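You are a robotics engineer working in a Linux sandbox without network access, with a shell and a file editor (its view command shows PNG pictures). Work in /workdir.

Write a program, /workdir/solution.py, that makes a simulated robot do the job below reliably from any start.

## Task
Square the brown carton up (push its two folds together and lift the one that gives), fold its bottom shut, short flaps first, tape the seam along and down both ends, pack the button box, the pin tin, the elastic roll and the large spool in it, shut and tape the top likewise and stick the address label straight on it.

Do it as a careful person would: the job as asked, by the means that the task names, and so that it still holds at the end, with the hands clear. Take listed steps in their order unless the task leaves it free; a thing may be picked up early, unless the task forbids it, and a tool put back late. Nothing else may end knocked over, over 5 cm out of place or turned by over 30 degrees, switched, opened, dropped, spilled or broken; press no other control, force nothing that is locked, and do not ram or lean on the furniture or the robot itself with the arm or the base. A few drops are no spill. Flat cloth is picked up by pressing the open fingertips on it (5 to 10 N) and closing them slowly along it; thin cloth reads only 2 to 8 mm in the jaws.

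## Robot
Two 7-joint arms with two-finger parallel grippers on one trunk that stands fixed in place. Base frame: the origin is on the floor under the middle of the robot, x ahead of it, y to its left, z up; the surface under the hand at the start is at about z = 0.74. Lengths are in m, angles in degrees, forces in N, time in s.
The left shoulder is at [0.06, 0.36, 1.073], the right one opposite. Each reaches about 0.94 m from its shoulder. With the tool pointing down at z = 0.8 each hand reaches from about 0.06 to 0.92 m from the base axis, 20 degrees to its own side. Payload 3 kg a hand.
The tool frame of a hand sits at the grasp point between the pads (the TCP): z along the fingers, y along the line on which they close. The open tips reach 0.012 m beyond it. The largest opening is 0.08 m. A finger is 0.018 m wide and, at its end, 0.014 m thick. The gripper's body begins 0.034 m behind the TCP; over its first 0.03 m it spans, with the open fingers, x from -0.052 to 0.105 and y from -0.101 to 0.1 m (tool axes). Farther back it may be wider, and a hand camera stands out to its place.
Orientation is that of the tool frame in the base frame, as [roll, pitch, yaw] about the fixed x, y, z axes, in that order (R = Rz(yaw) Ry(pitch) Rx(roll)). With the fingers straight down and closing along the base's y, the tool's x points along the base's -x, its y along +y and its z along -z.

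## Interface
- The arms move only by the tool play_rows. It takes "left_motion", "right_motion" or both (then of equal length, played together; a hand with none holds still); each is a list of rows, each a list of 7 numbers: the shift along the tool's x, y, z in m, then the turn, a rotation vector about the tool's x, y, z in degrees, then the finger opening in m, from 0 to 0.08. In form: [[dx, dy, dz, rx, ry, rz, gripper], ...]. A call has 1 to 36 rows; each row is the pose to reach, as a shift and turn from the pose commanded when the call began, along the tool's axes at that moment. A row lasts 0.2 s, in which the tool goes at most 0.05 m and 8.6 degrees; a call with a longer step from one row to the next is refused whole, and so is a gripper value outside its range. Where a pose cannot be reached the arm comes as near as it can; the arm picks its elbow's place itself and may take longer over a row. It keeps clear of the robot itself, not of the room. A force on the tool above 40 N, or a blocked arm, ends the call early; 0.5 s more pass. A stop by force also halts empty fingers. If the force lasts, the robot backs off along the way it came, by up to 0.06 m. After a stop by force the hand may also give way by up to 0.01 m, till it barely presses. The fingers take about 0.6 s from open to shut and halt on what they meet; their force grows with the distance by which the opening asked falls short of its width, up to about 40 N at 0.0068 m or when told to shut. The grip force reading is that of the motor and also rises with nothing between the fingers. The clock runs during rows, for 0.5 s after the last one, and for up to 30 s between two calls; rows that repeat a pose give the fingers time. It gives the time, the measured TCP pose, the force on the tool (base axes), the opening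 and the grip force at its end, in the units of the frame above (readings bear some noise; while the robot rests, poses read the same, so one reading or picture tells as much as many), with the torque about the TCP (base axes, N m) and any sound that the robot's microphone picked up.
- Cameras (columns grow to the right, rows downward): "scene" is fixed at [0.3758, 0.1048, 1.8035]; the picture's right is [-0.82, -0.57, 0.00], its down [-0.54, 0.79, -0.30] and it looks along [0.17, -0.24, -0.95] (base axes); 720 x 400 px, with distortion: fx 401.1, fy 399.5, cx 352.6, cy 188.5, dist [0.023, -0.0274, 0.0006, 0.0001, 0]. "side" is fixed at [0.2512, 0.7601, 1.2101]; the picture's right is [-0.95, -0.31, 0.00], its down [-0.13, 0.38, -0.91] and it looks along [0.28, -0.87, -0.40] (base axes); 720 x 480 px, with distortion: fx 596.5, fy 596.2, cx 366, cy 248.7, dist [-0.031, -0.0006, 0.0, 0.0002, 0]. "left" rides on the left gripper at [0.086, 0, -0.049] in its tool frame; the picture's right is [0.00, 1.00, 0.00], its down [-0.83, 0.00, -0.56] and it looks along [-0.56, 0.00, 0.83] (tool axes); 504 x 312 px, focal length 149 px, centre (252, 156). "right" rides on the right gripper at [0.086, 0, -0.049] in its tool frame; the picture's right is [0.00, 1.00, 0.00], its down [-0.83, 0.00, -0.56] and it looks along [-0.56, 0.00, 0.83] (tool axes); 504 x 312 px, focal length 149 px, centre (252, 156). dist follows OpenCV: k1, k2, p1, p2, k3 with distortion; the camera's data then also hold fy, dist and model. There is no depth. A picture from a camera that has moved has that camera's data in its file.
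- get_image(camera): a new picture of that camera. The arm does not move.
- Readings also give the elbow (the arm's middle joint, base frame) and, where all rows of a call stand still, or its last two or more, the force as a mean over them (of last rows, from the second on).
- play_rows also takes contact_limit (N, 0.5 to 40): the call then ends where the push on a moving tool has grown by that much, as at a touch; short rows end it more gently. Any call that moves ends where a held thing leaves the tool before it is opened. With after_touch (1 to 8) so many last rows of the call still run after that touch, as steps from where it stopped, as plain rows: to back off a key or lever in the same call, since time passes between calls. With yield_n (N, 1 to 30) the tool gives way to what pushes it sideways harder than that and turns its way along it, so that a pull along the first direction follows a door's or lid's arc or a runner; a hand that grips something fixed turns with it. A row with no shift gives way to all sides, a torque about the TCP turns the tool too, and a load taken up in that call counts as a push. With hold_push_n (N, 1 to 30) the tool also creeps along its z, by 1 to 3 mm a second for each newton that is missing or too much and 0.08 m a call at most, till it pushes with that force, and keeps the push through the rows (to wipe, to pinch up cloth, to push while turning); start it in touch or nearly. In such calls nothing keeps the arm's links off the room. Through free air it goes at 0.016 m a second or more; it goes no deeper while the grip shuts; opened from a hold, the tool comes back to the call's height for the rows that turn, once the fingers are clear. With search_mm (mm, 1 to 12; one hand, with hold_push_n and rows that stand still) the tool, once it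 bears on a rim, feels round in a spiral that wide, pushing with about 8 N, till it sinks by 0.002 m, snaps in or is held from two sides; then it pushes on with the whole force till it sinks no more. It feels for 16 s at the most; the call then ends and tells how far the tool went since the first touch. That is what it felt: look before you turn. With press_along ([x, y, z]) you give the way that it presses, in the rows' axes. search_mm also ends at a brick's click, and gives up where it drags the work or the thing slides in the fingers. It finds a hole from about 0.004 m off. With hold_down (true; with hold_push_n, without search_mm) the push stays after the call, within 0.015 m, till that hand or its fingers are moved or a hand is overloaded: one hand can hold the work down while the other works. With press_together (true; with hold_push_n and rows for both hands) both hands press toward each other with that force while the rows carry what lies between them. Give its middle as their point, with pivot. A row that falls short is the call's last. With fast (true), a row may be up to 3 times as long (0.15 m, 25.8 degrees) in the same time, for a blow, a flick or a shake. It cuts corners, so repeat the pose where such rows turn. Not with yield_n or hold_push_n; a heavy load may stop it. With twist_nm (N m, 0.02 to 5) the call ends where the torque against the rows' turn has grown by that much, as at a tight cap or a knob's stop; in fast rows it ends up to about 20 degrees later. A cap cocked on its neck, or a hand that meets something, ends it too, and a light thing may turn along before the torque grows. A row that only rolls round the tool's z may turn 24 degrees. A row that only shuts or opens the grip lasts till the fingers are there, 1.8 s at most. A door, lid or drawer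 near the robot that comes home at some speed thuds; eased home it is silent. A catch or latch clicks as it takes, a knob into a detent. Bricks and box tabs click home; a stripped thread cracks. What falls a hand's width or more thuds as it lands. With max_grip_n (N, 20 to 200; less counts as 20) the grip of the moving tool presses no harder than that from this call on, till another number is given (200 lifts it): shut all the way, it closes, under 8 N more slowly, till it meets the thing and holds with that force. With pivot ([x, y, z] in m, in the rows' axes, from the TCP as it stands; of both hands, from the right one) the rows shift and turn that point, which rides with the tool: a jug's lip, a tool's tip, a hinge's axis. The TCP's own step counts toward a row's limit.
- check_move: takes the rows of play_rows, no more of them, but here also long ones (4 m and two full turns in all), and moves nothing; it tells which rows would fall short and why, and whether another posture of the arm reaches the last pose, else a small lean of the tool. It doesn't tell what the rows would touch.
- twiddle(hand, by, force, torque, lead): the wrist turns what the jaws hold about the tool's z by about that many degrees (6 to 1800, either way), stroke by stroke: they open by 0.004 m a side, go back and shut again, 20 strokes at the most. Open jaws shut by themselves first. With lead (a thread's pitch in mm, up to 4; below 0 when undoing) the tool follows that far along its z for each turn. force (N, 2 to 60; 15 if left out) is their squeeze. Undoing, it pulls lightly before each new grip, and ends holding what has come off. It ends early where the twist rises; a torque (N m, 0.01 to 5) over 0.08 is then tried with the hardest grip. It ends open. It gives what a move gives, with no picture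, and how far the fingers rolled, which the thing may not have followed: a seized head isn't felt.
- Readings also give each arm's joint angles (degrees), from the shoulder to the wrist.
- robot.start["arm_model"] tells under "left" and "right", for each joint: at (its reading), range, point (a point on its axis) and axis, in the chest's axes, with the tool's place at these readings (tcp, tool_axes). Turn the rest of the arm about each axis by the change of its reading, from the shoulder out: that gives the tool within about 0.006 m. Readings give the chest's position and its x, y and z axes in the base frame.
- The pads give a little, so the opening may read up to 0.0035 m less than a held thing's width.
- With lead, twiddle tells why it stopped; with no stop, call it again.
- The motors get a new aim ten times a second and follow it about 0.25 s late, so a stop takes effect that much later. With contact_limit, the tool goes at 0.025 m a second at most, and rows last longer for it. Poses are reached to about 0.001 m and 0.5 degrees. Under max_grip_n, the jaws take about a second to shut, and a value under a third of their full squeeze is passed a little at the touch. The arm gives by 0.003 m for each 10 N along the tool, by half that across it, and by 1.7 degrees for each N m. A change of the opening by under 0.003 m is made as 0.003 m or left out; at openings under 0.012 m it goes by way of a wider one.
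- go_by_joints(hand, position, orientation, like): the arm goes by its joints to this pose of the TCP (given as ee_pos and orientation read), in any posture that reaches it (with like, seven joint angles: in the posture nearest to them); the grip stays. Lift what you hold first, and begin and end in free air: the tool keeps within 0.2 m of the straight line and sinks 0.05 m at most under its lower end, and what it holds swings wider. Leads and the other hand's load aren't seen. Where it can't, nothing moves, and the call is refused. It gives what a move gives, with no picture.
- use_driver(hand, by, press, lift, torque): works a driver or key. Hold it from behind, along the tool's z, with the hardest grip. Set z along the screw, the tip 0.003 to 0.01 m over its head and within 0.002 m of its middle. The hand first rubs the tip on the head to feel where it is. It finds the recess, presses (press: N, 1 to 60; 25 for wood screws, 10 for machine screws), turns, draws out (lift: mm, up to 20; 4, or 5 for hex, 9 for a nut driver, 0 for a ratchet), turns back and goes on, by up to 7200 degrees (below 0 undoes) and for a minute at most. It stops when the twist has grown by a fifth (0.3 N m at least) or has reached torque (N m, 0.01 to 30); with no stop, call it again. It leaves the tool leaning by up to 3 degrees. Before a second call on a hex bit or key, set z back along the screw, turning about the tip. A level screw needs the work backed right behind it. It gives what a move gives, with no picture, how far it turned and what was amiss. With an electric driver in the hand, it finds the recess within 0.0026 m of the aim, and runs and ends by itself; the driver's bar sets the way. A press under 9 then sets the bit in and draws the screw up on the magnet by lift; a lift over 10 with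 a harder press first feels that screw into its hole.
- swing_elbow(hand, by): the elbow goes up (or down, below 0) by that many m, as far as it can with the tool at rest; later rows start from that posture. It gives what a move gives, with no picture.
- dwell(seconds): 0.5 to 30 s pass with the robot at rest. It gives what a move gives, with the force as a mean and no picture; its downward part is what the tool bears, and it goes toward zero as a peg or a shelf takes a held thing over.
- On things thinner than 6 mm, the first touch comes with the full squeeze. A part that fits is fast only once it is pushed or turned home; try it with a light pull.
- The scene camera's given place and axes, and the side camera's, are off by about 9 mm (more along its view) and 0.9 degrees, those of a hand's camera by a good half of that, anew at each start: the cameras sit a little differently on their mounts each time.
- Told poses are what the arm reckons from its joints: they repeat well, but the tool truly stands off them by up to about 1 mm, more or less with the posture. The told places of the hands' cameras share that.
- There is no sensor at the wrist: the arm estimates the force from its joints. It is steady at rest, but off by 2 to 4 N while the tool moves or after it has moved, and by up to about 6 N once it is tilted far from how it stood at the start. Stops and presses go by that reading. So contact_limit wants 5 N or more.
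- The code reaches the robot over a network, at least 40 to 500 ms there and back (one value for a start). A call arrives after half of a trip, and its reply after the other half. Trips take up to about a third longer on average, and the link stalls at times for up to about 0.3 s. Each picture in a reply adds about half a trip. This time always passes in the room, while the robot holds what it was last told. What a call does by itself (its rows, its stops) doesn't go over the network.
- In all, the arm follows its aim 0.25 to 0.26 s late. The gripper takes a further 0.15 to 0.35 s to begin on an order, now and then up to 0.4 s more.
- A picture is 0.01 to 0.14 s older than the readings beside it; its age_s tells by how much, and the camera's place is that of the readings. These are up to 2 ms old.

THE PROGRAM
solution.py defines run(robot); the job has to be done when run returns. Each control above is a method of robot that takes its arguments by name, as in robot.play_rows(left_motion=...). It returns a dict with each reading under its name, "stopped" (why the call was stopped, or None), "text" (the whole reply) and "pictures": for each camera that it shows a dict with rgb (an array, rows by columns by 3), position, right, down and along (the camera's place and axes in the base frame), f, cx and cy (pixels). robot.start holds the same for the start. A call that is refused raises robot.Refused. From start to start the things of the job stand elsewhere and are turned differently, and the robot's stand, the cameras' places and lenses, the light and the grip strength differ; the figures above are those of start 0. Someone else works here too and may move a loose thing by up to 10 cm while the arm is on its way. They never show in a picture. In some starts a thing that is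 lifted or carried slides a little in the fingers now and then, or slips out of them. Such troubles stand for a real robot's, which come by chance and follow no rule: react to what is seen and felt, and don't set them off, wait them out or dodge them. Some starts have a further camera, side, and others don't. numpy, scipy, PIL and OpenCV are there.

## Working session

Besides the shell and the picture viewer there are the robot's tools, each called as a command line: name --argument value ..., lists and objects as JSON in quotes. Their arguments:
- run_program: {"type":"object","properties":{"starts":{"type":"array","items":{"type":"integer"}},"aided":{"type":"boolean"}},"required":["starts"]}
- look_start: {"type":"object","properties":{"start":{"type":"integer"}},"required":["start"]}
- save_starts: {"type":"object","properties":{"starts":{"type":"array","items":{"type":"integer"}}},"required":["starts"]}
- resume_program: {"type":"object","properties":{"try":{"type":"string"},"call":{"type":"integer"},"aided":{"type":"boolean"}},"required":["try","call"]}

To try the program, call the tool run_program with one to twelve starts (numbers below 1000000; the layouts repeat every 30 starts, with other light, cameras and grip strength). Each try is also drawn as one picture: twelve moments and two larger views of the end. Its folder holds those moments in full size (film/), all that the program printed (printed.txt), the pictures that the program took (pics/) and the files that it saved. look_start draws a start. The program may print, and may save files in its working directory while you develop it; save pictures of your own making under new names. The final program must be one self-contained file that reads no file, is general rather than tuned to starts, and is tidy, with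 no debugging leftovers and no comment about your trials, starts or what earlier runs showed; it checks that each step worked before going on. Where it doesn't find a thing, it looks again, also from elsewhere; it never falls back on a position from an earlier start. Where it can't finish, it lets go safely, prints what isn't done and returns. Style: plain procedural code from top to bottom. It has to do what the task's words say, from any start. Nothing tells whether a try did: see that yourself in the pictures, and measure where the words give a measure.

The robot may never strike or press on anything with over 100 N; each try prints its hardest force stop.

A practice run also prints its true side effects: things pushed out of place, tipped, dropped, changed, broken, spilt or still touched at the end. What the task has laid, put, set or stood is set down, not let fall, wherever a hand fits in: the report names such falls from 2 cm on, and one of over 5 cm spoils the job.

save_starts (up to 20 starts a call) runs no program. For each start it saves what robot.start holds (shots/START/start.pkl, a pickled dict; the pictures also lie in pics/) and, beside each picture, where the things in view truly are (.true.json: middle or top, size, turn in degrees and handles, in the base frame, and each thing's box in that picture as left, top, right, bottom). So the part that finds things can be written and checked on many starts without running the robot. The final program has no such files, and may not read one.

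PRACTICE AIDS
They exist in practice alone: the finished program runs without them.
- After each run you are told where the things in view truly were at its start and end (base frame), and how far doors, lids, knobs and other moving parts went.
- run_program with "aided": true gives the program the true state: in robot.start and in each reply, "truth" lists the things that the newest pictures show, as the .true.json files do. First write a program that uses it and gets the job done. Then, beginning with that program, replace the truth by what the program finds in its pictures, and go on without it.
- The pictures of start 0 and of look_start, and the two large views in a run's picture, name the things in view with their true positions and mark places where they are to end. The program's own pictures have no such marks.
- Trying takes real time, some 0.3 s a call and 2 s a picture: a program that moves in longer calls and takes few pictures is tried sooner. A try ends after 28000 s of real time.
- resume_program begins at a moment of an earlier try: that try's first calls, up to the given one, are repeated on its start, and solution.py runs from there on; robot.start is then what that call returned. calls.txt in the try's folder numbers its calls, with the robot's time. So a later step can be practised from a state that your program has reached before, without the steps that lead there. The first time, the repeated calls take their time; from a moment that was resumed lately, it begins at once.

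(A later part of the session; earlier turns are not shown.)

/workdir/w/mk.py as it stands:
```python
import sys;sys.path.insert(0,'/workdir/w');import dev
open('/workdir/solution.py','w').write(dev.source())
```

```bash
cd /workdir; python w/mk.py; grep -h "square_up\|FIT" runs/12[01]_start165/log.txt | sed 's/ j\[[^]]*\]//g' | cut -c1-230
```

```text
#33 t=58 square_up:1048 L[ 0.553 -0.025 0.783] F[ 0 -2 0] w0.0/20 e1.27 R[ 0.553 -0.411 0.785] F[0 0 1] w0.0/29 e1.33  C[0.556,-0.146,0.742] -91/0 Wb=178 Wl=2 Wr=2
#34 t=60 square_up:1051 L[ 0.553 -0.024 0.758] F[ 1 -1 1] w0.0/20 e1.25 R[ 0.553 -0.411 0.759] F[-1 0 1] w0.0/29 e1.31  C[0.556,-0.146,0.742] -91/0 Wb=178 Wl=2 Wr=2
#35 t=61 square_up:1052 L[ 0.553 -0.024 0.753] F[0 0 1] w0.0/20 e1.25 R[ 0.553 -0.41 0.755] F[-1 0 1] w0.0/29 e1.31  C[0.556,-0.146,0.742] -91/0 Wb=178 Wl=2 Wr=2
#36 t=63 square_up:1055 L[ 0.554 -0.033 0.753] F[0 6 2] w0.0/20 e1.25 R[ 0.553 -0.388 0.755] F[ 1 -7 2] w0.0/29 e1.31  C[0.557,-0.141,0.742] -91/0 Wb=178 Wl=2 Wr=2
#37 t=68 square_up:1058 L[ 0.554 -0.029 0.753] F[-1 13 2] w0.0/20 e1.25 R[ 0.553 -0.378 0.816] F[ -1 -13 3] w0.0/28 e1.34  C[0.555,-0.136,0.757] -90/9 Wb=178 Wl=2 Wr=2
#38 t=70 square_up:1061 L[ 0.554 -0.032 0.753] F[0 8 4] w0.0/20 e1.25 R[ 0.554 -0.387 0.756] F[-2 -7 4] w0.0/29 e1.31  C[0.555,-0.14,0.743] -90/1 Wb=178 Wl=2 Wr=2
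#39 t=72 square_up:1051 L[ 0.554 -0.024 0.757] F[ 0 -3 1] w0.0/20 e1.25 R[ 0.553 -0.411 0.759] F[-1 1 1] w0.0/29 e1.31  C[0.554,-0.142,0.742] -90/0 Wb=178 Wl=2 Wr=2
#40 t=73 square_up:1052 L[ 0.554 -0.024 0.754] F[ 1 -2 2] w0.0/20 e1.25 R[ 0.554 -0.41 0.754] F[0 0 1] w0.0/29 e1.31  C[0.554,-0.142,0.742] -90/0 Wb=178 Wl=2 Wr=2
#41 t=75 square_up:1055 L[ 0.554 -0.032 0.753] F[0 6 5] w0.0/20 e1.25 R[ 0.553 -0.388 0.754] F[-2 -8 2] w0.0/29 e1.31  C[0.555,-0.141,0.742] -90/0 Wb=178 Wl=2 Wr=2
#42 t=80 square_up:1058 L[ 0.553 -0.033 0.753] F[0 6 1] w0.0/20 e1.25 R[ 0.553 -0.375 0.816] F[ 0 -5 2] w0.0/29 e1.34  C[0.555,-0.142,0.743] -90/1 Wb=154 Wl=26 Wr=26
#43 t=88 square_up:1062 L[ 0.554 -0.14 0.761] F[ 0 3 -4] w0.0/20 e1.20 R[ 0.554 -0.394 0.889] F[-1 -7 25] w0.0/29 e1.35  C[0.555,-0.253,0.749] -90/4 Wb=101 Wl=79 Wr=79
#44 t=90 square_up:1065 L[ 0.554 -0.122 0.763] F[-2 2 0] w0.0/20 e1.20 R[ 0.554 -0.35 0.894] F[-1 -3 28] w0.0/29 e1.35  C[0.555,-0.252,0.742] -90/0 Wb=87 Wl=93 Wr=93
#45 t=92 square_up:1068 L[ 0.552 -0.102 0.776] F[ 0 -4 2] w0.0/20 e1.22  C[0.555,-0.251,0.742] -90/0 Wb=86 Wl=94 Wr=94
#46 t=93 square_up:1068 L[ 0.553 -0.073 0.877] F[-1 -1 2] w0.0/20 e1.29  C[0.555,-0.251,0.742] -90/0 Wb=86 Wl=94 Wr=94
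#47 t=96 square_up:1068 L[0.554 0.012 1.054] F[-1 -2 2] w0.0/19 e1.37  C[0.555,-0.251,0.742] -90/0 Wb=86 Wl=94 Wr=94
#48 t=101 square_up:1069 R[ 0.554 -0.27 0.851] F[ 0 -1 6] w0.0/29 e1.32  C[0.554,-0.258,0.742] -91/0 Wb=45 Wl=135 Wr=135
#49 t=105 square_up:1070 R[ 0.553 -0.403 0.934] F[0 1 0] w0.0/29 e1.37  C[0.554,-0.259,0.742] -91/0 Wb=97 Wr=83
   FIT carton spot_carton [ 0.553 -0.27   0.004] s=0.61 err=-0.7,-2.8,1.0° C[0.554,-0.259,0.742] -91/0 Wb=97 Wl=83 Wr=83
   FIT carton spot_carton [ 0.537 -0.264 -4.381] s=0.21 err=1.1,62.7,0.6° C[0.542,-0.255,0.742] -95/0 Wb=178 Wr=2
   FIT carton find [ 0.528 -0.391 -4.444] s=0.23 err=-8.2,-64.6,0.6° C[0.542,-0.255,0.742] -95/0 Wb=178 Wr=2
   FIT flat carton spot_carton [ 0.542 -0.25  -6.07 ] s=0.37 err=6.1,74.8,-1.1° C[0.542,-0.255,0.742] -95/0 Wb=178 Wr=2
   FIT flat carton find [ 0.534 -0.326 -5.176] s=0.56 err=-2.0,-1.7,-0.2° C[0.542,-0.255,0.742] -95/0 Wb=178 Wr=2
   FIT carton spot_carton [ 0.54  -0.277 -6.426] s=0.34 err=4.0,49.6,-1.4° C[0.542,-0.255,0.742] -95/0 Wb=178 Wr=2
   FIT carton find [ 0.535 -0.33  -4.701] s=0.43 err=-0.8,-3.3,0.3° C[0.542,-0.255,0.742] -95/0 Wb=178 Wr=2
   FIT carton spot_carton [ 0.538 -0.277 -6.612] s=0.26 err=2.7,50.1,-1.6° C[0.542,-0.255,0.742] -95/0 Wb=178 Wr=2
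   FIT carton find [ 0.537 -0.326 -3.947] s=0.34 err=1.1,0.8,1.1° C[0.542,-0.255,0.742] -95/0 Wb=178 Wr=2
   FIT carton spot_carton [ 0.539 -0.265 -6.03 ] s=0.21 err=2.8,62.2,-1.0° C[0.542,-0.255,0.742] -95/0 Wb=178 Wr=2
   FIT carton find [ 0.533 -0.318 -5.49 ] s=0.29 err=-2.3,8.5,-0.5° C[0.542,-0.255,0.742] -95/0 Wb=178 Wr=2
   FIT carton spot_carton [ 0.539 -0.26  -6.551] s=0.23 err=3.2,66.7,-1.6° C[0.542,-0.255,0.742] -95/0 Wb=178 Wr=2
   FIT carton find [ 0.534 -0.313 -5.202] s=0.27 err=-1.6,13.5,-0.2° C[0.542,-0.255,0.742] -95/0 Wb=178 Wr=2
   FIT carton spot_carton [ 0.538 -0.252 -4.356] s=0.23 err=2.6,74.9,0.6° C[0.542,-0.255,0.742] -95/0 Wb=178 Wr=2
   FIT carton find [ 0.536 -0.298 -4.755] s=0.22 err=-0.2,28.3,0.2° C[0.542,-0.255,0.742] -95/0 Wb=178 Wr=2
   FIT carton spot_carton [ 0.537 -0.264 -4.381] s=0.21 err=1.1,62.7,0.6° C[0.542,-0.255,0.742] -95/0 Wb=178 Wr=2
   FIT carton find [ 0.528 -0.391 -4.444] s=0.23 err=-8.2,-64.6,0.6° C[0.542,-0.255,0.742] -95/0 Wb=178 Wr=2
   FIT flat carton still_there [ 0.534 -0.327 -4.958] s=0.59 err=-1.6,-1.9,0.0° Wb=178 Wl=2 Wr=2
   FIT flat carton still_there [ 0.534 -0.324 -5.084] s=0.53 err=-1.7,0.5,-0.1° Wb=178 Wl=2 Wr=2
   FIT flat carton spot_carton [ 0.548 -0.222 -3.521] s=0.63 err=-1.1,-1.7,0.5° C[0.554,-0.15,0.742] -94/0 Wb=178 Wl=2 Wr=2
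   FIT flat carton still_there [ 0.549 -0.22  -3.449] s=0.58 err=-0.6,-0.4,0.6° C[0.554,-0.15,0.742] -94/0 Wb=178 Wl=2 Wr=2
   FIT flat carton still_there [ 0.548 -0.22  -3.529] s=0.54 err=-1.0,0.2,0.5° C[0.554,-0.15,0.742] -94/0 Wb=178 Wl=2 Wr=2
   FIT flat carton spot_carton [ 0.545 -0.219  0.316] s=0.62 err=-1.0,-2.3,0.3° Wl=2 Wb=178 Wr=2
#83 t=153 square_up:1048 L[ 0.545 -0.027 0.782] F[ 0 -1 2] w0.0/32 e1.27 R[ 0.546 -0.411 0.785] F[-2 0 1] w0.0/32 e1.33  Wl=2 Wb=178 Wr=2
#84 t=154 square_up:1051 L[ 0.546 -0.028 0.758] F[-1 -1 2] w0.0/31 e1.26 R[ 0.546 -0.412 0.759] F[1 0 2] w0.0/33 e1.31  Wl=2 Wb=178 Wr=2
#85 t=156 square_up:1052 L[ 0.545 -0.028 0.754] F[-1 -1 3] w0.0/32 e1.25 R[ 0.546 -0.411 0.755] F[0 0 2] w0.0/31 e1.31  Wl=2 Wb=178 Wr=2
#86 t=158 square_up:1055 L[ 0.546 -0.035 0.753] F[-3 8 5] w0.0/31 e1.25 R[ 0.546 -0.39 0.755] F[ 0 -11 0] w0.0/32 e1.31  Wl=2 Wb=178 Wr=2
#87 t=163 square_up:1058 L[ 0.545 -0.036 0.753] F[-2 6 0] w0.0/31 e1.25 R[ 0.546 -0.377 0.816] F[ 1 -6 1] w0.0/32 e1.35  Wl=28 Wb=152 Wr=28
#88 t=170 square_up:1062 L[ 0.545 -0.14 0.761] F[ 0 7 -2] w0.0/32 e1.20 R[ 0.547 -0.393 0.89 ] F[ 1 -8 24] w0.0/32 e1.36  Wl=79 Wb=101 Wr=79
#89 t=173 square_up:1065 L[ 0.545 -0.123 0.764] F[0 5 1] w0.0/32 e1.21 R[ 0.547 -0.35 0.894] F[-2 -4 24] w0.0/32 e1.35  Wl=93 Wb=87 Wr=93
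#90 t=174 square_up:1068 L[ 0.544 -0.103 0.776] F[ 0 -2 2] w0.0/32 e1.22  Wl=94 Wb=86 Wr=94
#91 t=176 square_up:1068 L[ 0.544 -0.073 0.876] F[-1 -2 0] w0.0/32 e1.29  Wr=94 Wb=86 Wl=94
#92 t=178 square_up:1068 L[0.545 0.013 1.053] F[-1 -2 2] w0.0/31 e1.37  Wr=94 Wb=86 Wl=94
#93 t=183 square_up:1069 R[ 0.546 -0.268 0.851] F[1 1 4] w0.0/32 e1.33  Wr=135 Wb=45 Wl=135
#94 t=187 square_up:1070 R[ 0.546 -0.402 0.934] F[1 1 0] w0.0/32 e1.37  Wr=84 Wb=96 Wl=84
   FIT carton spot_carton [ 0.546 -0.267  0.036] s=0.59 err=-0.7,-3.2,0.0° C[0.547,-0.256,0.742] -90/0 Wb=96 Wl=84 Wr=84
```

```bash
cd /workdir; python w/mk.py; diff old/solution_116.py solution.py | wc -l; head -12 solution.py; grep -n "open(\|/workdir\|truth" solution.py; python -m py_compile solution.py && cp solution.py old/solution_122.py
```

```text
40
"""Set up a flat carton, tape its bottom, pack four notions in it, tape its top and label it."""
import re

import cv2
import numpy as np
from scipy.optimize import least_squares
from scipy.spatial.transform import Rotation

X, Y, Z = np.eye(3)
HANDS = ("left", "right")
SIDE = {"left": 1, "right": -1}
```

run_program --starts '[176,177,178,179,180,181,182,183,184,195]'

```text
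start 176: the program ran to its end; ended at 985 s after 473 calls; force stops 0; side effects: button box was let fall 3 cm into its place; pin tin was let fall 3 cm into its place; elastic roll was let fall 4 cm into its place; picture: runs/122_start176/film.png
truly, at the start (base frame, m): brown carton middle [0.552, -0.135, 0.742], turned -70.0 degrees; button box middle [0.494, 0.066, 0.76], turned 5.0 degrees; brown carton inside top [0.51, -0.15, 0.813], turned -70.0 degrees; pin tin middle [0.598, 0.07, 0.758], turned -3.0 degrees; elastic roll middle [0.491, 0.154, 0.76], turned 2.0 degrees; large spool middle [0.595, 0.158, 0.776], turned 2.0 degrees; address label middle [0.736, 0.146, 0.815], turned -93.0 degrees; brown carton back bottom flap middle [0.519, -0.296, 0.751], turned to 0.0 degrees (shut 90.0, open 0.0); notions board middle [0.545, 0.112, 0.744], turned 2.0 degrees; brown carton back wall middle [0.6, -0.266, 0.751], turned to 178.0 degrees (shut 90.0, open 0.0); brown carton front bottom flap middle [0.471, -0.164, 0.742], turned to 0.0 degrees (shut 90.0, open 0.0); brown carton left bottom flap middle [0.464, -0.135, 0.748], turned to 0.0 degrees (shut 90.0, open 0.0); brown carton back top flap middle [0.681, -0.236, 0.751], turned to 0.0 degrees (shut 90.0, open 0.0); red tape gun middle [0.573, -0.488, 0.769], turned 10.0 degrees; brown carton left wall middle [0.541, -0.106, 0.748], turned to 2.0 degrees (shut 90.0, open 0.0); brown carton front top flap middle [0.633, -0.105, 0.742], turned to 0.0 degrees (shut 90.0, open 0.0)
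truly, at the end (base frame, m): brown carton middle [0.571, -0.125, 0.792], turned 2.0 degrees; button box middle [0.633, -0.181, 0.759], turned 3.0 degrees; brown carton inside top [0.573, -0.197, 0.748], turned 2.0 degrees; pin tin middle [0.515, -0.185, 0.757], turned -177.0 degrees; elastic roll middle [0.576, -0.222, 0.755], turned 1.0 degrees; large spool middle [0.572, -0.175, 0.771], turned 4.0 degrees; address label middle [0.575, -0.197, 0.845], turned -86.0 degrees; red tape gun middle [0.576, -0.492, 0.769], turned 9.0 degrees; notions board middle [0.545, 0.112, 0.744], turned 2.0 degrees; label feeder middle [0.762, 0.145, 0.777], turned -93.0 degrees; brown carton back top flap middle [0.578, -0.233, 0.843], turned to 90.2 degrees (shut 90.0, open 0.0); brown carton front top flap middle [0.572, -0.161, 0.843], turned to 90.3 degrees (shut 90.0, open 0.0); orange shorts middle [0.725, -0.694, 0.782], its own corners (two of the hem, then the upper outer ends) [[0.677, -0.667, 0.741], [0.712, -0.751, 0.741], [0.763, -0.719, 0.744], [0.762, -0.669, 0.741]], the middle of its top edge [0.799, -0.675, 0.742], 19% lying open; brown carton back wall middle [0.579, -0.269, 0.792], turned to 91.6 degrees (shut 90.0, open 0.0); brown carton left top flap middle [0.509, -0.198, 0.839], turned to 90.0 degrees (shut 90.0, open 0.0); brown carton right top flap middle [0.641, -0.196, 0.839], turned to 90.0 degrees (shut 90.0, open 0.0)
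truly, parts that move: brown carton back bottom flap turns from 90 (shut) to 0 (open) degrees: 0 at the start, 0 to 90.4 on the way, 90 at the end; brown carton back wall turns from 90 (shut) to 0 (open) degrees: 178 at the start, 45 to 178 on the way, 91.6 at the end; brown carton front bottom flap turns from 90 (shut) to 0 (open) degrees: 0 at the start, 0 to 90.4 on the way, 90 at the end; brown carton left bottom flap turns from 90 (shut) to 0 (open) degrees: 0 at the start, 0 to 158.1 on the way, 89.7 at the end; brown carton back top flap turns from 90 (shut) to 0 (open) degrees: 0 at the start, -154.9 to 90.4 on the way, 90.2 at the end; brown carton left wall turns from 90 (shut) to 0 (open) degrees: 2 at the start, 2 to 135 on the way, 88.4 at the end; brown carton front top flap turns from 90 (shut) to 0 (open) degrees: 0 at the start, -149.9 to 90.4 on the way, 90.3 at the end; brown carton left top flap turns from 90 (shut) to 0 (open) degrees: 0 at the start, 0 to 147.4 on the way, 90 at the end

start 177: the program ran to its end; ended at 962 s after 479 calls; force stops 0; side effects: button box was let fall 4 cm into its place; pin tin was let fall 3 cm into its place; elastic roll was let fall 2 cm into its place; picture: runs/122_start177/film.png
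truly, at the start (base frame, m): brown carton middle [0.641, -0.184, 0.742], turned -110.0 degrees; button box middle [0.496, 0.102, 0.76], turned -87.0 degrees; brown carton inside top [0.599, -0.169, 0.813], turned -110.0 degrees; pin tin middle [0.496, -0.002, 0.758], turned -95.0 degrees; elastic roll middle [0.584, 0.102, 0.76], turned -90.0 degrees; large spool middle [0.584, -0.002, 0.776], turned -90.0 degrees; address label middle [0.743, 0.065, 0.815], turned -100.0 degrees; brown carton back wall middle [0.594, -0.316, 0.751], turned to 178.0 degrees (shut 90.0, open 0.0); brown carton back bottom flap middle [0.512, -0.286, 0.751], turned to 0.0 degrees (shut 90.0, open 0.0); brown carton right bottom flap middle [0.506, -0.316, 0.744], turned to -0.0 degrees (shut 90.0, open 0.0); brown carton back top flap middle [0.675, -0.345, 0.751], turned to 0.0 degrees (shut 90.0, open 0.0); grey cardigan middle [0.745, 0.259, 0.768], its own corners (two of the hem, then the upper outer ends) [[0.753, 0.333, 0.743], [0.815, 0.18, 0.743], [0.744, 0.205, 0.745], [0.688, 0.261, 0.742]], the middle of its top edge [0.803, 0.287, 0.742], 16% lying open; red tape gun middle [0.629, -0.555, 0.769], turned 11.0 degrees; label feeder middle [0.769, 0.061, 0.777], turned -100.0 degrees; brown carton front bottom flap middle [0.56, -0.155, 0.742], turned to 0.0 degrees (shut 90.0, open 0.0); brown carton left wall middle [0.651, -0.156, 0.748], turned to 2.0 degrees (shut 90.0, open 0.0)
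truly, at the end (base frame, m): brown carton middle [0.584, -0.128, 0.792], turned 2.0 degrees; button box middle [0.647, -0.186, 0.759], turned 4.0 degrees; brown carton inside top [0.587, -0.2, 0.748], turned 2.0 degrees; pin tin middle [0.527, -0.193, 0.757], turned -179.0 degrees; elastic roll middle [0.585, -0.225, 0.755], turned -86.0 degrees; large spool middle [0.582, -0.177, 0.771], turned -89.0 degrees; address label middle [0.588, -0.2, 0.845], turned -87.0 degrees; red tape gun middle [0.629, -0.557, 0.769], turned 11.0 degrees; notions board middle [0.54, 0.05, 0.744], turned -90.0 degrees; label feeder middle [0.769, 0.06, 0.777], turned -100.0 degrees; grey cardigan middle [0.745, 0.259, 0.768], its own corners (two of the hem, then the upper outer ends) [[0.753, 0.333, 0.743], [0.815, 0.18, 0.743], [0.744, 0.205, 0.745], [0.688, 0.261, 0.742]], the middle of its top edge [0.803, 0.287, 0.742], 16% lying open; brown carton front top flap middle [0.585, -0.164, 0.843], turned to 90.3 degrees (shut 90.0, open 0.0); brown carton back top flap middle [0.589, -0.236, 0.843], turned to 90.2 degrees (shut 90.0, open 0.0); brown carton back wall middle [0.591, -0.272, 0.792], turned to 90.6 degrees (shut 90.0, open 0.0); brown carton left top flap middle [0.521, -0.202, 0.839], turned to 90.0 degrees (shut 90.0, open 0.0); brown carton right top flap middle [0.653, -0.198, 0.839], turned to 90.0 degrees (shut 90.0, open 0.0)
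truly, parts that move: brown carton back wall turns from 90 (shut) to 0 (open) degrees: 178 at the start, 45.7 to 178 on the way, 90.6 at the end; brown carton back bottom flap turns from 90 (shut) to 0 (open) degrees: 0 at the start, -1.2 to 90.4 on the way, 90 at the end; brown carton right bottom flap turns from 90 (shut) to 0 (open) degrees: -0 at the start, -0 to 147.8 on the way, 89.7 at the end; brown carton back top flap turns from 90 (shut) to 0 (open) degrees: 0 at the start, -151.3 to 90.4 on the way, 90.2 at the end; brown carton front bottom flap turns from 90 (shut) to 0 (open) degrees: 0 at the start, 0 to 90.4 on the way, 90 at the end; brown carton left wall turns from 90 (shut) to 0 (open) degrees: 2 at the start, 2 to 134.3 on the way, 89.4 at the end; brown carton left bottom flap turns from 90 (shut) to 0 (open) degrees: 0 at the start, 0 to 150.4 on the way, 89.7 at the end; brown carton front top flap turns from 90 (shut) to 0 (open) degrees: 0 at the start, -153.1 to 90.4 on the way, 90.3 at the end

start 178: the program ran to its end; ended at 965 s after 477 calls; force stops 1, the hardest at 40 N; side effects: button box was let fall 4 cm into its place; pin tin was let fall 3 cm into its place; elastic roll was let fall 3 cm into its place; picture: runs/122_start178/film.png
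truly, at the start (base frame, m): brown carton middle [0.474, -0.131, 0.742], turned -70.0 degrees; button box middle [0.396, 0.202, 0.76], turned -87.0 degrees; brown carton inside top [0.432, -0.146, 0.813], turned -70.0 degrees; pin tin middle [0.396, 0.098, 0.758], turned -95.0 degrees; elastic roll middle [0.484, 0.202, 0.76], turned -90.0 degrees; large spool middle [0.484, 0.098, 0.776], turned -90.0 degrees; address label middle [0.609, 0.158, 0.815], turned -123.0 degrees; grey cardigan middle [0.645, 0.359, 0.768], its own corners (two of the hem, then the upper outer ends) [[0.653, 0.433, 0.743], [0.715, 0.28, 0.743], [0.644, 0.305, 0.745], [0.588, 0.361, 0.742]], the middle of its top edge [0.702, 0.387, 0.742], 16% lying open; brown carton back top flap middle [0.603, -0.233, 0.751], turned to 0.0 degrees (shut 90.0, open 0.0); label feeder middle [0.63, 0.144, 0.777], turned -123.0 degrees; brown carton back wall middle [0.522, -0.262, 0.751], turned to 178.0 degrees (shut 90.0, open 0.0); red tape gun middle [0.499, -0.436, 0.769], turned -5.0 degrees; brown carton back bottom flap middle [0.441, -0.292, 0.751], turned to 0.0 degrees (shut 90.0, open 0.0); brown carton front top flap middle [0.555, -0.101, 0.742], turned to 0.0 degrees (shut 90.0, open 0.0); carton leaflet middle [0.904, -0.214, 0.873], turned -91.0 degrees; brown carton left top flap middle [0.541, -0.074, 0.748], turned to 0.0 degrees (shut 90.0, open 0.0)
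truly, at the end (base frame, m): brown carton middle [0.525, -0.143, 0.792], turned 16.0 degrees; button box middle [0.597, -0.185, 0.759], turned 17.0 degrees; brown carton inside top [0.544, -0.212, 0.748], turned 16.0 degrees; pin tin middle [0.488, -0.211, 0.757], turned -165.0 degrees; elastic roll middle [0.549, -0.235, 0.755], turned 15.0 degrees; large spool middle [0.535, -0.185, 0.771], turned -75.0 degrees; address label middle [0.55, -0.21, 0.845], turned -73.0 degrees; label feeder middle [0.631, 0.143, 0.777], turned -123.0 degrees; red tape gun middle [0.499, -0.441, 0.769], turned -8.0 degrees; notions board middle [0.44, 0.15, 0.744], turned -90.0 degrees; orange shorts middle [0.625, -0.694, 0.782], its own corners (two of the hem, then the upper outer ends) [[0.577, -0.667, 0.741], [0.612, -0.751, 0.741], [0.663, -0.719, 0.744], [0.662, -0.669, 0.741]], the middle of its top edge [0.699, -0.675, 0.742], 19% lying open; brown carton front top flap middle [0.535, -0.177, 0.843], turned to 90.3 degrees (shut 90.0, open 0.0); brown carton back top flap middle [0.557, -0.246, 0.843], turned to 90.2 degrees (shut 90.0, open 0.0); brown carton back wall middle [0.566, -0.28, 0.792], turned to 91.3 degrees (shut 90.0, open 0.0); brown carton left top flap middle [0.482, -0.229, 0.839], turned to 90.0 degrees (shut 90.0, open 0.0); grey cardigan middle [0.645, 0.359, 0.768], its own corners (two of the hem, then the upper outer ends) [[0.653, 0.433, 0.743], [0.715, 0.28, 0.743], [0.644, 0.305, 0.745], [0.588, 0.361, 0.742]], the middle of its top edge [0.702, 0.387, 0.742], 16% lying open
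truly, parts that move: brown carton back top flap turns from 90 (shut) to 0 (open) degrees: 0 at the start, -150.4 to 90.4 on the way, 90.2 at the end; brown carton back wall turns from 90 (shut) to 0 (open) degrees: 178 at the start, 45.1 to 178 on the way, 91.3 at the end; brown carton back bottom flap turns from 90 (shut) to 0 (open) degrees: 0 at the start, -0.2 to 90.4 on the way, 90 at the end; brown carton front top flap turns from 90 (shut) to 0 (open) degrees: 0 at the start, -152.4 to 90.4 on the way, 90.3 at the end; brown carton left top flap turns from 90 (shut) to 0 (open) degrees: 0 at the start, 0 to 146.2 on the way, 90 at the end; brown carton front bottom flap turns from 90 (shut) to 0 (open) degrees: 0 at the start, 0 to 90.4 on the way, 90 at the end; brown carton left bottom flap turns from 90 (shut) to 0 (open) degrees: 0 at the start, 0 to 152.9 on the way, 89.7 at the end; brown carton left wall turns from 90 (shut) to 0 (open) degrees: 2 at the start, 2 to 134.9 on the way, 88.7 at the end

start 179: the program ran to its end; ended at 168 s after 87 calls; force stops 1, the hardest at 42 N; side effects: none; picture: runs/122_start179/film.png
truly, at the start (base frame, m): brown carton middle [0.617, -0.158, 0.742], turned -83.0 degrees; button box middle [0.502, 0.186, 0.76], turned -82.0 degrees; brown carton inside top [0.573, -0.163, 0.813], turned -83.0 degrees; pin tin middle [0.512, 0.082, 0.758], turned -90.0 degrees; elastic roll middle [0.59, 0.193, 0.76], turned -85.0 degrees; large spool middle [0.599, 0.09, 0.776], turned -85.0 degrees; address label middle [0.778, 0.068, 0.815], turned -85.0 degrees; brown carton back bottom flap middle [0.549, -0.307, 0.751], turned to 0.0 degrees (shut 90.0, open 0.0); brown carton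 front bottom flap middle [0.532, -0.168, 0.742], turned to 0.0 degrees (shut 90.0, open 0.0); brown carton left bottom flap middle [0.532, -0.138, 0.748], turned to 0.0 degrees (shut 90.0, open 0.0); brown carton back wall middle [0.634, -0.297, 0.751], turned to 178.0 degrees (shut 90.0, open 0.0); brown carton left wall middle [0.614, -0.128, 0.748], turned to 2.0 degrees (shut 90.0, open 0.0); brown carton back top flap middle [0.72, -0.286, 0.751], turned to 0.0 degrees (shut 90.0, open 0.0); brown carton front top flap middle [0.703, -0.147, 0.742], turned to 0.0 degrees (shut 90.0, open 0.0); brown carton left top flap middle [0.696, -0.118, 0.748], turned to 0.0 degrees (shut 90.0, open 0.0); grey cardigan middle [0.795, 0.259, 0.768], its own corners (two of the hem, then the upper outer ends) [[0.803, 0.333, 0.743], [0.865, 0.18, 0.743], [0.794, 0.205, 0.745], [0.738, 0.261, 0.742]], the middle of its top edge [0.853, 0.287, 0.742], 16% lying open
truly, at the end (base frame, m): brown carton middle [0.497, -0.202, 0.861], turned -86.0 degrees; button box middle [0.502, 0.186, 0.76], turned -82.0 degrees; brown carton inside top [0.569, -0.198, 0.906], turned -86.0 degrees; pin tin middle [0.512, 0.082, 0.758], turned -90.0 degrees; elastic roll middle [0.59, 0.193, 0.76], turned -85.0 degrees; large spool middle [0.599, 0.09, 0.776], turned -85.0 degrees; address label middle [0.778, 0.068, 0.815], turned -85.0 degrees; brown carton right bottom flap middle [0.575, -0.274, 0.929], turned to 54.8 degrees (shut 90.0, open 0.0); brown carton front bottom flap middle [0.498, -0.202, 0.948], turned to 0.7 degrees (shut 90.0, open 0.0); brown carton back bottom flap middle [0.641, -0.2, 0.948], turned to -0.4 degrees (shut 90.0, open 0.0); brown carton right wall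 middle [0.576, -0.303, 0.861], turned to 87.2 degrees (shut 90.0, open 0.0); brown carton left bottom flap middle [0.563, -0.135, 0.909], turned to 88.0 degrees (shut 90.0, open 0.0); brown carton back wall middle [0.641, -0.2, 0.861], turned to 92.8 degrees (shut 90.0, open 0.0); brown carton left wall middle [0.563, -0.099, 0.861], turned to 87.2 degrees (shut 90.0, open 0.0); brown carton front top flap middle [0.497, -0.202, 0.775], turned to 0.3 degrees (shut 90.0, open 0.0); brown carton back top flap middle [0.64, -0.2, 0.775], turned to 1.1 degrees (shut 90.0, open 0.0)
truly, parts that move: brown carton back bottom flap turns from 90 (shut) to 0 (open) degrees: 0 at the start, -0.4 to 0 on the way, -0.4 at the end; brown carton front bottom flap turns from 90 (shut) to 0 (open) degrees: 0 at the start, 0 to 2 on the way, 0.7 at the end; brown carton left bottom flap turns from 90 (shut) to 0 (open) degrees: 0 at the start, 0 to 156.4 on the way, 88 at the end; brown carton back wall turns from 90 (shut) to 0 (open) degrees: 178 at the start, 45.5 to 178 on the way, 92.8 at the end; brown carton left wall turns from 90 (shut) to 0 (open) degrees: 2 at the start, 2 to 134.5 on the way, 87.2 at the end; brown carton back top flap turns from 90 (shut) to 0 (open) degrees: 0 at the start, -0.7 to 1.4 on the way, 1.1 at the end; brown carton front top flap turns from 90 (shut) to 0 (open) degrees: 0 at the start, -1.4 to 1.7 on the way, 0.3 at the end; brown carton left top flap turns from 90 (shut) to 0 (open) degrees: 0 at the start, 0 to 0 on the way, 0 at the end
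Stopped: stopped in row 4 (right hand): the force on the tool passed its limit at 42 N (the readings are from after the stop); the commanded pose is now the measured one. Not done: folding its bottom shut, taping its bottom, turning it upright, packing, standing its flaps up, folding its top shut, taping its top, labelling.

start 180: the program ran to its end; ended at 1104 s after 486 calls; force stops 0; side effects: button box was let fall 4 cm into its place; pin tin was let fall 3 cm into its place; elastic roll was let fall 3 cm into its place; picture: runs/122_start180/film.png
truly, at the start (base frame, m): brown carton middle [0.58, -0.15, 0.742], turned -90.0 degrees; button box middle [0.453, 0.183, 0.76], turned -11.0 degrees; brown carton inside top [0.535, -0.15, 0.813], turned -90.0 degrees; pin tin middle [0.554, 0.158, 0.758], turned -19.0 degrees; elastic roll middle [0.474, 0.268, 0.76], turned -14.0 degrees; large spool middle [0.575, 0.244, 0.776], turned -14.0 degrees; address label middle [0.719, 0.07, 0.815], turned -90.0 degrees; notions board middle [0.514, 0.213, 0.744], turned -14.0 degrees; brown carton front bottom flap middle [0.494, -0.15, 0.742], turned to 0.0 degrees (shut 90.0, open 0.0); brown carton left bottom flap middle [0.498, -0.12, 0.748], turned to 0.0 degrees (shut 90.0, open 0.0); brown carton back bottom flap middle [0.494, -0.29, 0.751], turned to 0.0 degrees (shut 90.0, open 0.0); brown carton left wall middle [0.58, -0.12, 0.748], turned to 2.0 degrees (shut 90.0, open 0.0); brown carton back wall middle [0.58, -0.29, 0.751], turned to 178.0 degrees (shut 90.0, open 0.0); brown carton left top flap middle [0.662, -0.12, 0.748], turned to 0.0 degrees (shut 90.0, open 0.0); brown carton front top flap middle [0.666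, -0.15, 0.742], turned to 0.0 degrees (shut 90.0, open 0.0); brown carton back top flap middle [0.666, -0.29, 0.751], turned to 0.0 degrees (shut 90.0, open 0.0)
truly, at the end (base frame, m): brown carton middle [0.573, -0.143, 0.792], turned 6.0 degrees; button box middle [0.64, -0.199, 0.759], turned 8.0 degrees; brown carton inside top [0.581, -0.215, 0.748], turned 6.0 degrees; pin tin middle [0.524, -0.21, 0.757], turned -174.0 degrees; elastic roll middle [0.583, -0.247, 0.755], turned -12.0 degrees; large spool middle [0.577, -0.193, 0.771], turned -6.0 degrees; address label middle [0.583, -0.216, 0.845], turned -83.0 degrees; red tape gun middle [0.61, -0.52, 0.769], turned 11.0 degrees; notions board middle [0.514, 0.213, 0.744], turned -14.0 degrees; label feeder middle [0.745, 0.07, 0.777], turned -90.0 degrees; brown carton front top flap middle [0.577, -0.179, 0.843], turned to 90.3 degrees (shut 90.0, open 0.0); brown carton back top flap middle [0.588, -0.25, 0.843], turned to 90.2 degrees (shut 90.0, open 0.0); brown carton back wall middle [0.592, -0.286, 0.792], turned to 91.2 degrees (shut 90.0, open 0.0); orange shorts middle [0.725, -0.744, 0.782], its own corners (two of the hem, then the upper outer ends) [[0.677, -0.717, 0.741], [0.712, -0.801, 0.741], [0.763, -0.769, 0.744], [0.762, -0.719, 0.741]], the middle of its top edge [0.799, -0.725, 0.742], 19% lying open; grey cardigan middle [0.745, 0.309, 0.768], its own corners (two of the hem, then the upper outer ends) [[0.753, 0.383, 0.743], [0.815, 0.23, 0.743], [0.744, 0.255, 0.745], [0.688, 0.311, 0.742]], the middle of its top edge [0.802, 0.337, 0.742], 16% lying open; brown carton left top flap middle [0.516, -0.221, 0.839], turned to 90.0 degrees (shut 90.0, open 0.0)
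truly, parts that move: brown carton front bottom flap turns from 90 (shut) to 0 (open) degrees: 0 at the start, -0.1 to 90.4 on the way, 90 at the end; brown carton left bottom flap turns from 90 (shut) to 0 (open) degrees: 0 at the start, 0 to 151.5 on the way, 89.7 at the end; brown carton back bottom flap turns from 90 (shut) to 0 (open) degrees: 0 at the start, 0 to 90.4 on the way, 90 at the end; brown carton left wall turns from 90 (shut) to 0 (open) degrees: 2 at the start, 2 to 134.2 on the way, 88.8 at the end; brown carton back wall turns from 90 (shut) to 0 (open) degrees: 178 at the start, 45.8 to 178 on the way, 91.2 at the end; brown carton left top flap turns from 90 (shut) to 0 (open) degrees: 0 at the start, 0 to 146.4 on the way, 90 at the end; brown carton front top flap turns from 90 (shut) to 0 (open) degrees: 0 at the start, -155.4 to 90.4 on the way, 90.3 at the end; brown carton back top flap turns from 90 (shut) to 0 (open) degrees: 0 at the start, -149.2 to 90.4 on the way, 90.2 at the end

start 181: the program ran to its end; ended at 1209 s after 508 calls; force stops 0; side effects: button box was let fall 4 cm into its place; pin tin was let fall 4 cm into its place; elastic roll was let fall 3 cm into its place; picture: runs/122_start181/film.png
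truly, at the start (base frame, m): brown carton middle [0.622, -0.143, 0.742], turned -96.0 degrees; button box middle [0.599, 0.195, 0.76], turned -104.0 degrees; brown carton inside top [0.577, -0.138, 0.813], turned -96.0 degrees; pin tin middle [0.569, 0.095, 0.758], turned -112.0 degrees; elastic roll middle [0.683, 0.169, 0.76], turned -107.0 degrees; large spool middle [0.653, 0.07, 0.776], turned -107.0 degrees; address label middle [0.841, 0.005, 0.815], turned -64.0 degrees; brown carton back wall middle [0.608, -0.282, 0.751], turned to 178.0 degrees (shut 90.0, open 0.0); brown carton back bottom flap middle [0.522, -0.273, 0.751], turned to 0.0 degrees (shut 90.0, open 0.0); brown carton right wall middle [0.605, -0.312, 0.744], turned to 2.0 degrees (shut 90.0, open 0.0); brown carton right bottom flap middle [0.523, -0.304, 0.744], turned to -0.0 degrees (shut 90.0, open 0.0); brown carton back top flap middle [0.694, -0.291, 0.751], turned to 0.0 degrees (shut 90.0, open 0.0); brown carton right top flap middle [0.687, -0.32, 0.744], turned to -0.0 degrees (shut 90.0, open 0.0); brown carton front bottom flap middle [0.536, -0.134, 0.742], turned to 0.0 degrees (shut 90.0, open 0.0); brown carton left wall middle [0.625, -0.113, 0.748], turned to 2.0 degrees (shut 90.0, open 0.0); brown carton left bottom flap middle [0.543, -0.104, 0.748], turned to 0.0 degrees (shut 90.0, open 0.0)
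truly, at the end (base frame, m): brown carton middle [0.641, -0.117, 0.792], turned -8.0 degrees; button box middle [0.692, -0.182, 0.759], turned -6.0 degrees; brown carton inside top [0.632, -0.188, 0.748], turned -8.0 degrees; pin tin middle [0.576, -0.165, 0.757], turned 174.0 degrees; elastic roll middle [0.627, -0.215, 0.755], turned -114.0 degrees; large spool middle [0.63, -0.164, 0.771], turned -67.0 degrees; address label middle [0.641, -0.189, 0.845], turned -97.0 degrees; notions board middle [0.626, 0.132, 0.744], turned -107.0 degrees; red tape gun middle [0.73, -0.611, 0.769], turned 10.0 degrees; brown carton back top flap middle [0.63, -0.224, 0.843], turned to 90.2 degrees (shut 90.0, open 0.0); brown carton front top flap middle [0.637, -0.152, 0.843], turned to 90.3 degrees (shut 90.0, open 0.0); brown carton back wall middle [0.625, -0.26, 0.792], turned to 91.5 degrees (shut 90.0, open 0.0); brown carton left top flap middle [0.568, -0.178, 0.839], turned to 89.9 degrees (shut 90.0, open 0.0); brown carton right top flap middle [0.699, -0.198, 0.839], turned to 89.9 degrees (shut 90.0, open 0.0); grey cardigan middle [0.845, 0.259, 0.768], its own corners (two of the hem, then the upper outer ends) [[0.853, 0.333, 0.743], [0.915, 0.18, 0.743], [0.844, 0.205, 0.745], [0.788, 0.261, 0.742]], the middle of its top edge [0.903, 0.287, 0.742], 16% lying open; brown carton left wall middle [0.532, -0.174, 0.792], turned to 88.5 degrees (shut 90.0, open 0.0)
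truly, parts that move: brown carton back wall turns from 90 (shut) to 0 (open) degrees: 178 at the start, 45 to 178 on the way, 91.5 at the end; brown carton back bottom flap turns from 90 (shut) to 0 (open) degrees: 0 at the start, -0.5 to 90.4 on the way, 90 at the end; brown carton right wall turns from 90 (shut) to 0 (open) degrees: 2 at the start, 2 to 135 on the way, 88.5 at the end; brown carton right bottom flap turns from 90 (shut) to 0 (open) degrees: -0 at the start, -0 to 149.9 on the way, 89.7 at the end; brown carton back top flap turns from 90 (shut) to 0 (open) degrees: 0 at the start, -151.7 to 90.4 on the way, 90.2 at the end; brown carton right top flap turns from 90 (shut) to 0 (open) degrees: -0 at the start, -0 to 147.2 on the way, 89.9 at the end; brown carton front bottom flap turns from 90 (shut) to 0 (open) degrees: 0 at the start, 0 to 90.3 on the way, 90 at the end; brown carton left wall turns from 90 (shut) to 0 (open) degrees: 2 at the start, 2 to 135 on the way, 88.5 at the end

start 182: the program ran to its end; ended at 985 s after 494 calls; force stops 0; side effects: button box was let fall 4 cm into its place; pin tin was let fall 3 cm into its place; elastic roll was let fall 3 cm into its place; picture: runs/122_start182/film.png
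truly, at the start (base frame, m): brown carton middle [0.66, -0.128, 0.742], turned -76.0 degrees; button box middle [0.71, 0.101, 0.76], turned 95.0 degrees; brown carton inside top [0.617, -0.139, 0.813], turned -76.0 degrees; pin tin middle [0.706, 0.205, 0.758], turned 87.0 degrees; elastic roll middle [0.622, 0.098, 0.76], turned 92.0 degrees; large spool middle [0.618, 0.202, 0.776], turned 92.0 degrees; address label middle [0.836, 0.106, 0.815], turned -79.0 degrees; notions board middle [0.664, 0.151, 0.744], turned 92.0 degrees; brown carton back bottom flap middle [0.609, -0.285, 0.751], turned to 0.0 degrees (shut 90.0, open 0.0); brown carton front bottom flap middle [0.577, -0.149, 0.742], turned to 0.0 degrees (shut 90.0, open 0.0); brown carton left bottom flap middle [0.573, -0.118, 0.748], turned to 0.0 degrees (shut 90.0, open 0.0); brown carton back wall middle [0.693, -0.264, 0.751], turned to 178.0 degrees (shut 90.0, open 0.0); brown carton left wall middle [0.653, -0.099, 0.748], turned to 2.0 degrees (shut 90.0, open 0.0); brown carton back top flap middle [0.777, -0.244, 0.751], turned to 0.0 degrees (shut 90.0, open 0.0); brown carton front top flap middle [0.744, -0.108, 0.742], turned to 0.0 degrees (shut 90.0, open 0.0); brown carton left top flap middle [0.734, -0.08, 0.748], turned to 0.0 degrees (shut 90.0, open 0.0)
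truly, at the end (base frame, m): brown carton middle [0.631, -0.135, 0.792], turned -7.0 degrees; button box middle [0.684, -0.205, 0.759], turned 175.0 degrees; brown carton inside top [0.622, -0.206, 0.748], turned -7.0 degrees; pin tin middle [0.562, -0.188, 0.757], turned 172.0 degrees; elastic roll middle [0.619, -0.232, 0.756], turned 37.0 degrees; large spool middle [0.624, -0.184, 0.771], turned 85.0 degrees; address label middle [0.625, -0.206, 0.845], turned -96.0 degrees; notions board middle [0.664, 0.151, 0.744], turned 92.0 degrees; red tape gun middle [0.726, -0.457, 0.769], turned 13.0 degrees; brown carton back top flap middle [0.621, -0.243, 0.843], turned to 90.2 degrees (shut 90.0, open 0.0); brown carton front top flap middle [0.626, -0.171, 0.843], turned to 90.3 degrees (shut 90.0, open 0.0); brown carton back wall middle [0.616, -0.278, 0.792], turned to 91.6 degrees (shut 90.0, open 0.0); brown carton left top flap middle [0.558, -0.198, 0.839], turned to 89.9 degrees (shut 90.0, open 0.0); brown carton right top flap middle [0.689, -0.216, 0.839], turned to 89.9 degrees (shut 90.0, open 0.0); orange shorts middle [0.825, -0.694, 0.782], its own corners (two of the hem, then the upper outer ends) [[0.777, -0.667, 0.741], [0.812, -0.751, 0.741], [0.863, -0.719, 0.744], [0.862, -0.669, 0.741]], the middle of its top edge [0.899, -0.675, 0.742], 19% lying open; label feeder middle [0.862, 0.11, 0.777], turned -79.0 degrees
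truly, parts that move: brown carton back bottom flap turns from 90 (shut) to 0 (open) degrees: 0 at the start, -0.6 to 90.4 on the way, 90 at the end; brown carton front bottom flap turns from 90 (shut) to 0 (open) degrees: 0 at the start, -0.3 to 90.3 on the way, 90 at the end; brown carton left bottom flap turns from 90 (shut) to 0 (open) degrees: 0 at the start, 0 to 149.7 on the way, 89.7 at the end; brown carton back wall turns from 90 (shut) to 0 (open) degrees: 178 at the start, 45 to 178 on the way, 91.6 at the end; brown carton left wall turns from 90 (shut) to 0 (open) degrees: 2 at the start, 2 to 135 on the way, 88.4 at the end; brown carton back top flap turns from 90 (shut) to 0 (open) degrees: 0 at the start, -150.3 to 90.3 on the way, 90.2 at the end; brown carton front top flap turns from 90 (shut) to 0 (open) degrees: 0 at the start, -151.3 to 90.3 on the way, 90.3 at the end; brown carton left top flap turns from 90 (shut) to 0 (open) degrees: 0 at the start, -0.3 to 146.7 on the way, 89.9 at the end

start 183: the program ran to its end; ended at 117 s after 52 calls; force stops 2, the hardest at 40 N; side effects: none; picture: runs/122_start183/film.png
truly, at the start (base frame, m): brown carton middle [0.576, -0.046, 0.742], turned -81.0 degrees; button box middle [0.533, 0.181, 0.76], turned 63.0 degrees; brown carton inside top [0.532, -0.052, 0.813], turned -81.0 degrees; pin tin middle [0.586, 0.271, 0.758], turned 55.0 degrees; elastic roll middle [0.458, 0.226, 0.76], turned 60.0 degrees; large spool middle [0.51, 0.315, 0.776], turned 60.0 degrees; address label middle [0.735, 0.158, 0.815], turned -95.0 degrees; notions board middle [0.522, 0.248, 0.744], turned 60.0 degrees; brown carton back top flap middle [0.682, -0.171, 0.751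], turned to 0.0 degrees (shut 90.0, open 0.0); brown carton back wall middle [0.597, -0.184, 0.751], turned to 178.0 degrees (shut 90.0, open 0.0); brown carton back bottom flap middle [0.512, -0.197, 0.751], turned to 0.0 degrees (shut 90.0, open 0.0); grey cardigan middle [0.745, 0.359, 0.768], its own corners (two of the hem, then the upper outer ends) [[0.753, 0.433, 0.743], [0.815, 0.28, 0.743], [0.744, 0.305, 0.745], [0.688, 0.361, 0.742]], the middle of its top edge [0.802, 0.387, 0.742], 16% lying open; brown carton front top flap middle [0.661, -0.032, 0.742], turned to 0.0 degrees (shut 90.0, open 0.0); red tape gun middle [0.591, -0.439, 0.769], turned 26.0 degrees; brown carton left top flap middle [0.653, -0.003, 0.748], turned to 0.0 degrees (shut 90.0, open 0.0); brown carton left wall middle [0.571, -0.016, 0.748], turned to 2.0 degrees (shut 90.0, open 0.0)
truly, at the end (base frame, m): brown carton middle [0.505, -0.087, 0.742], turned -90.0 degrees; button box middle [0.533, 0.181, 0.76], turned 63.0 degrees; brown carton inside top [0.46, -0.087, 0.813], turned -90.0 degrees; pin tin middle [0.586, 0.271, 0.758], turned 55.0 degrees; elastic roll middle [0.458, 0.226, 0.76], turned 60.0 degrees; large spool middle [0.51, 0.315, 0.776], turned 60.0 degrees; address label middle [0.735, 0.158, 0.815], turned -95.0 degrees; brown carton left wall middle [0.505, -0.056, 0.756], turned to 8.7 degrees (shut 90.0, open 0.0); red tape gun middle [0.591, -0.441, 0.769], turned 25.0 degrees; brown carton left bottom flap middle [0.423, -0.056, 0.756], turned to 0.0 degrees (shut 90.0, open 0.0); brown carton back wall middle [0.504, -0.226, 0.767], turned to 171.3 degrees (shut 90.0, open 0.0); brown carton left top flap middle [0.587, -0.057, 0.756], turned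 to 0.0 degrees (shut 90.0, open 0.0); brown carton back bottom flap middle [0.418, -0.225, 0.767], turned to 0.0 degrees (shut 90.0, open 0.0); brown carton back top flap middle [0.59, -0.226, 0.767], turned to 0.0 degrees (shut 90.0, open 0.0); brown carton front bottom flap middle [0.418, -0.087, 0.742], turned to 0.1 degrees (shut 90.0, open 0.0); brown carton front top flap middle [0.591, -0.088, 0.742], turned to 0.0 degrees (shut 90.0, open 0.0)
truly, parts that move: brown carton back top flap turns from 90 (shut) to 0 (open) degrees: 0 at the start, 0 to 0 on the way, 0 at the end; brown carton back wall turns from 90 (shut) to 0 (open) degrees: 178 at the start, 150.9 to 178 on the way, 171.3 at the end; brown carton back bottom flap turns from 90 (shut) to 0 (open) degrees: 0 at the start, 0 to 0 on the way, 0 at the end; brown carton front top flap turns from 90 (shut) to 0 (open) degrees: 0 at the start, 0 to 0 on the way, 0 at the end; brown carton left top flap turns from 90 (shut) to 0 (open) degrees: 0 at the start, 0 to 0 on the way, 0 at the end; brown carton left wall turns from 90 (shut) to 0 (open) degrees: 2 at the start, 2 to 29.1 on the way, 8.7 at the end; brown carton left bottom flap turns from 90 (shut) to 0 (open) degrees: 0 at the start, 0 to 0 on the way, 0 at the end; brown carton front bottom flap turns from 90 (shut) to 0 (open) degrees: 0 at the start, 0 to 0.1 on the way, 0.1 at the end
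Stopped: the carton's folds do not give. Not done: squaring the carton up, turning it bottom up, folding its bottom shut, taping its bottom, turning it upright, packing, standing its flaps up, folding its top shut, taping its top, labelling.

start 184: the program ran to its end; ended at 480 s after 224 calls; force stops 0; side effects: none; picture: runs/122_start184/film.png
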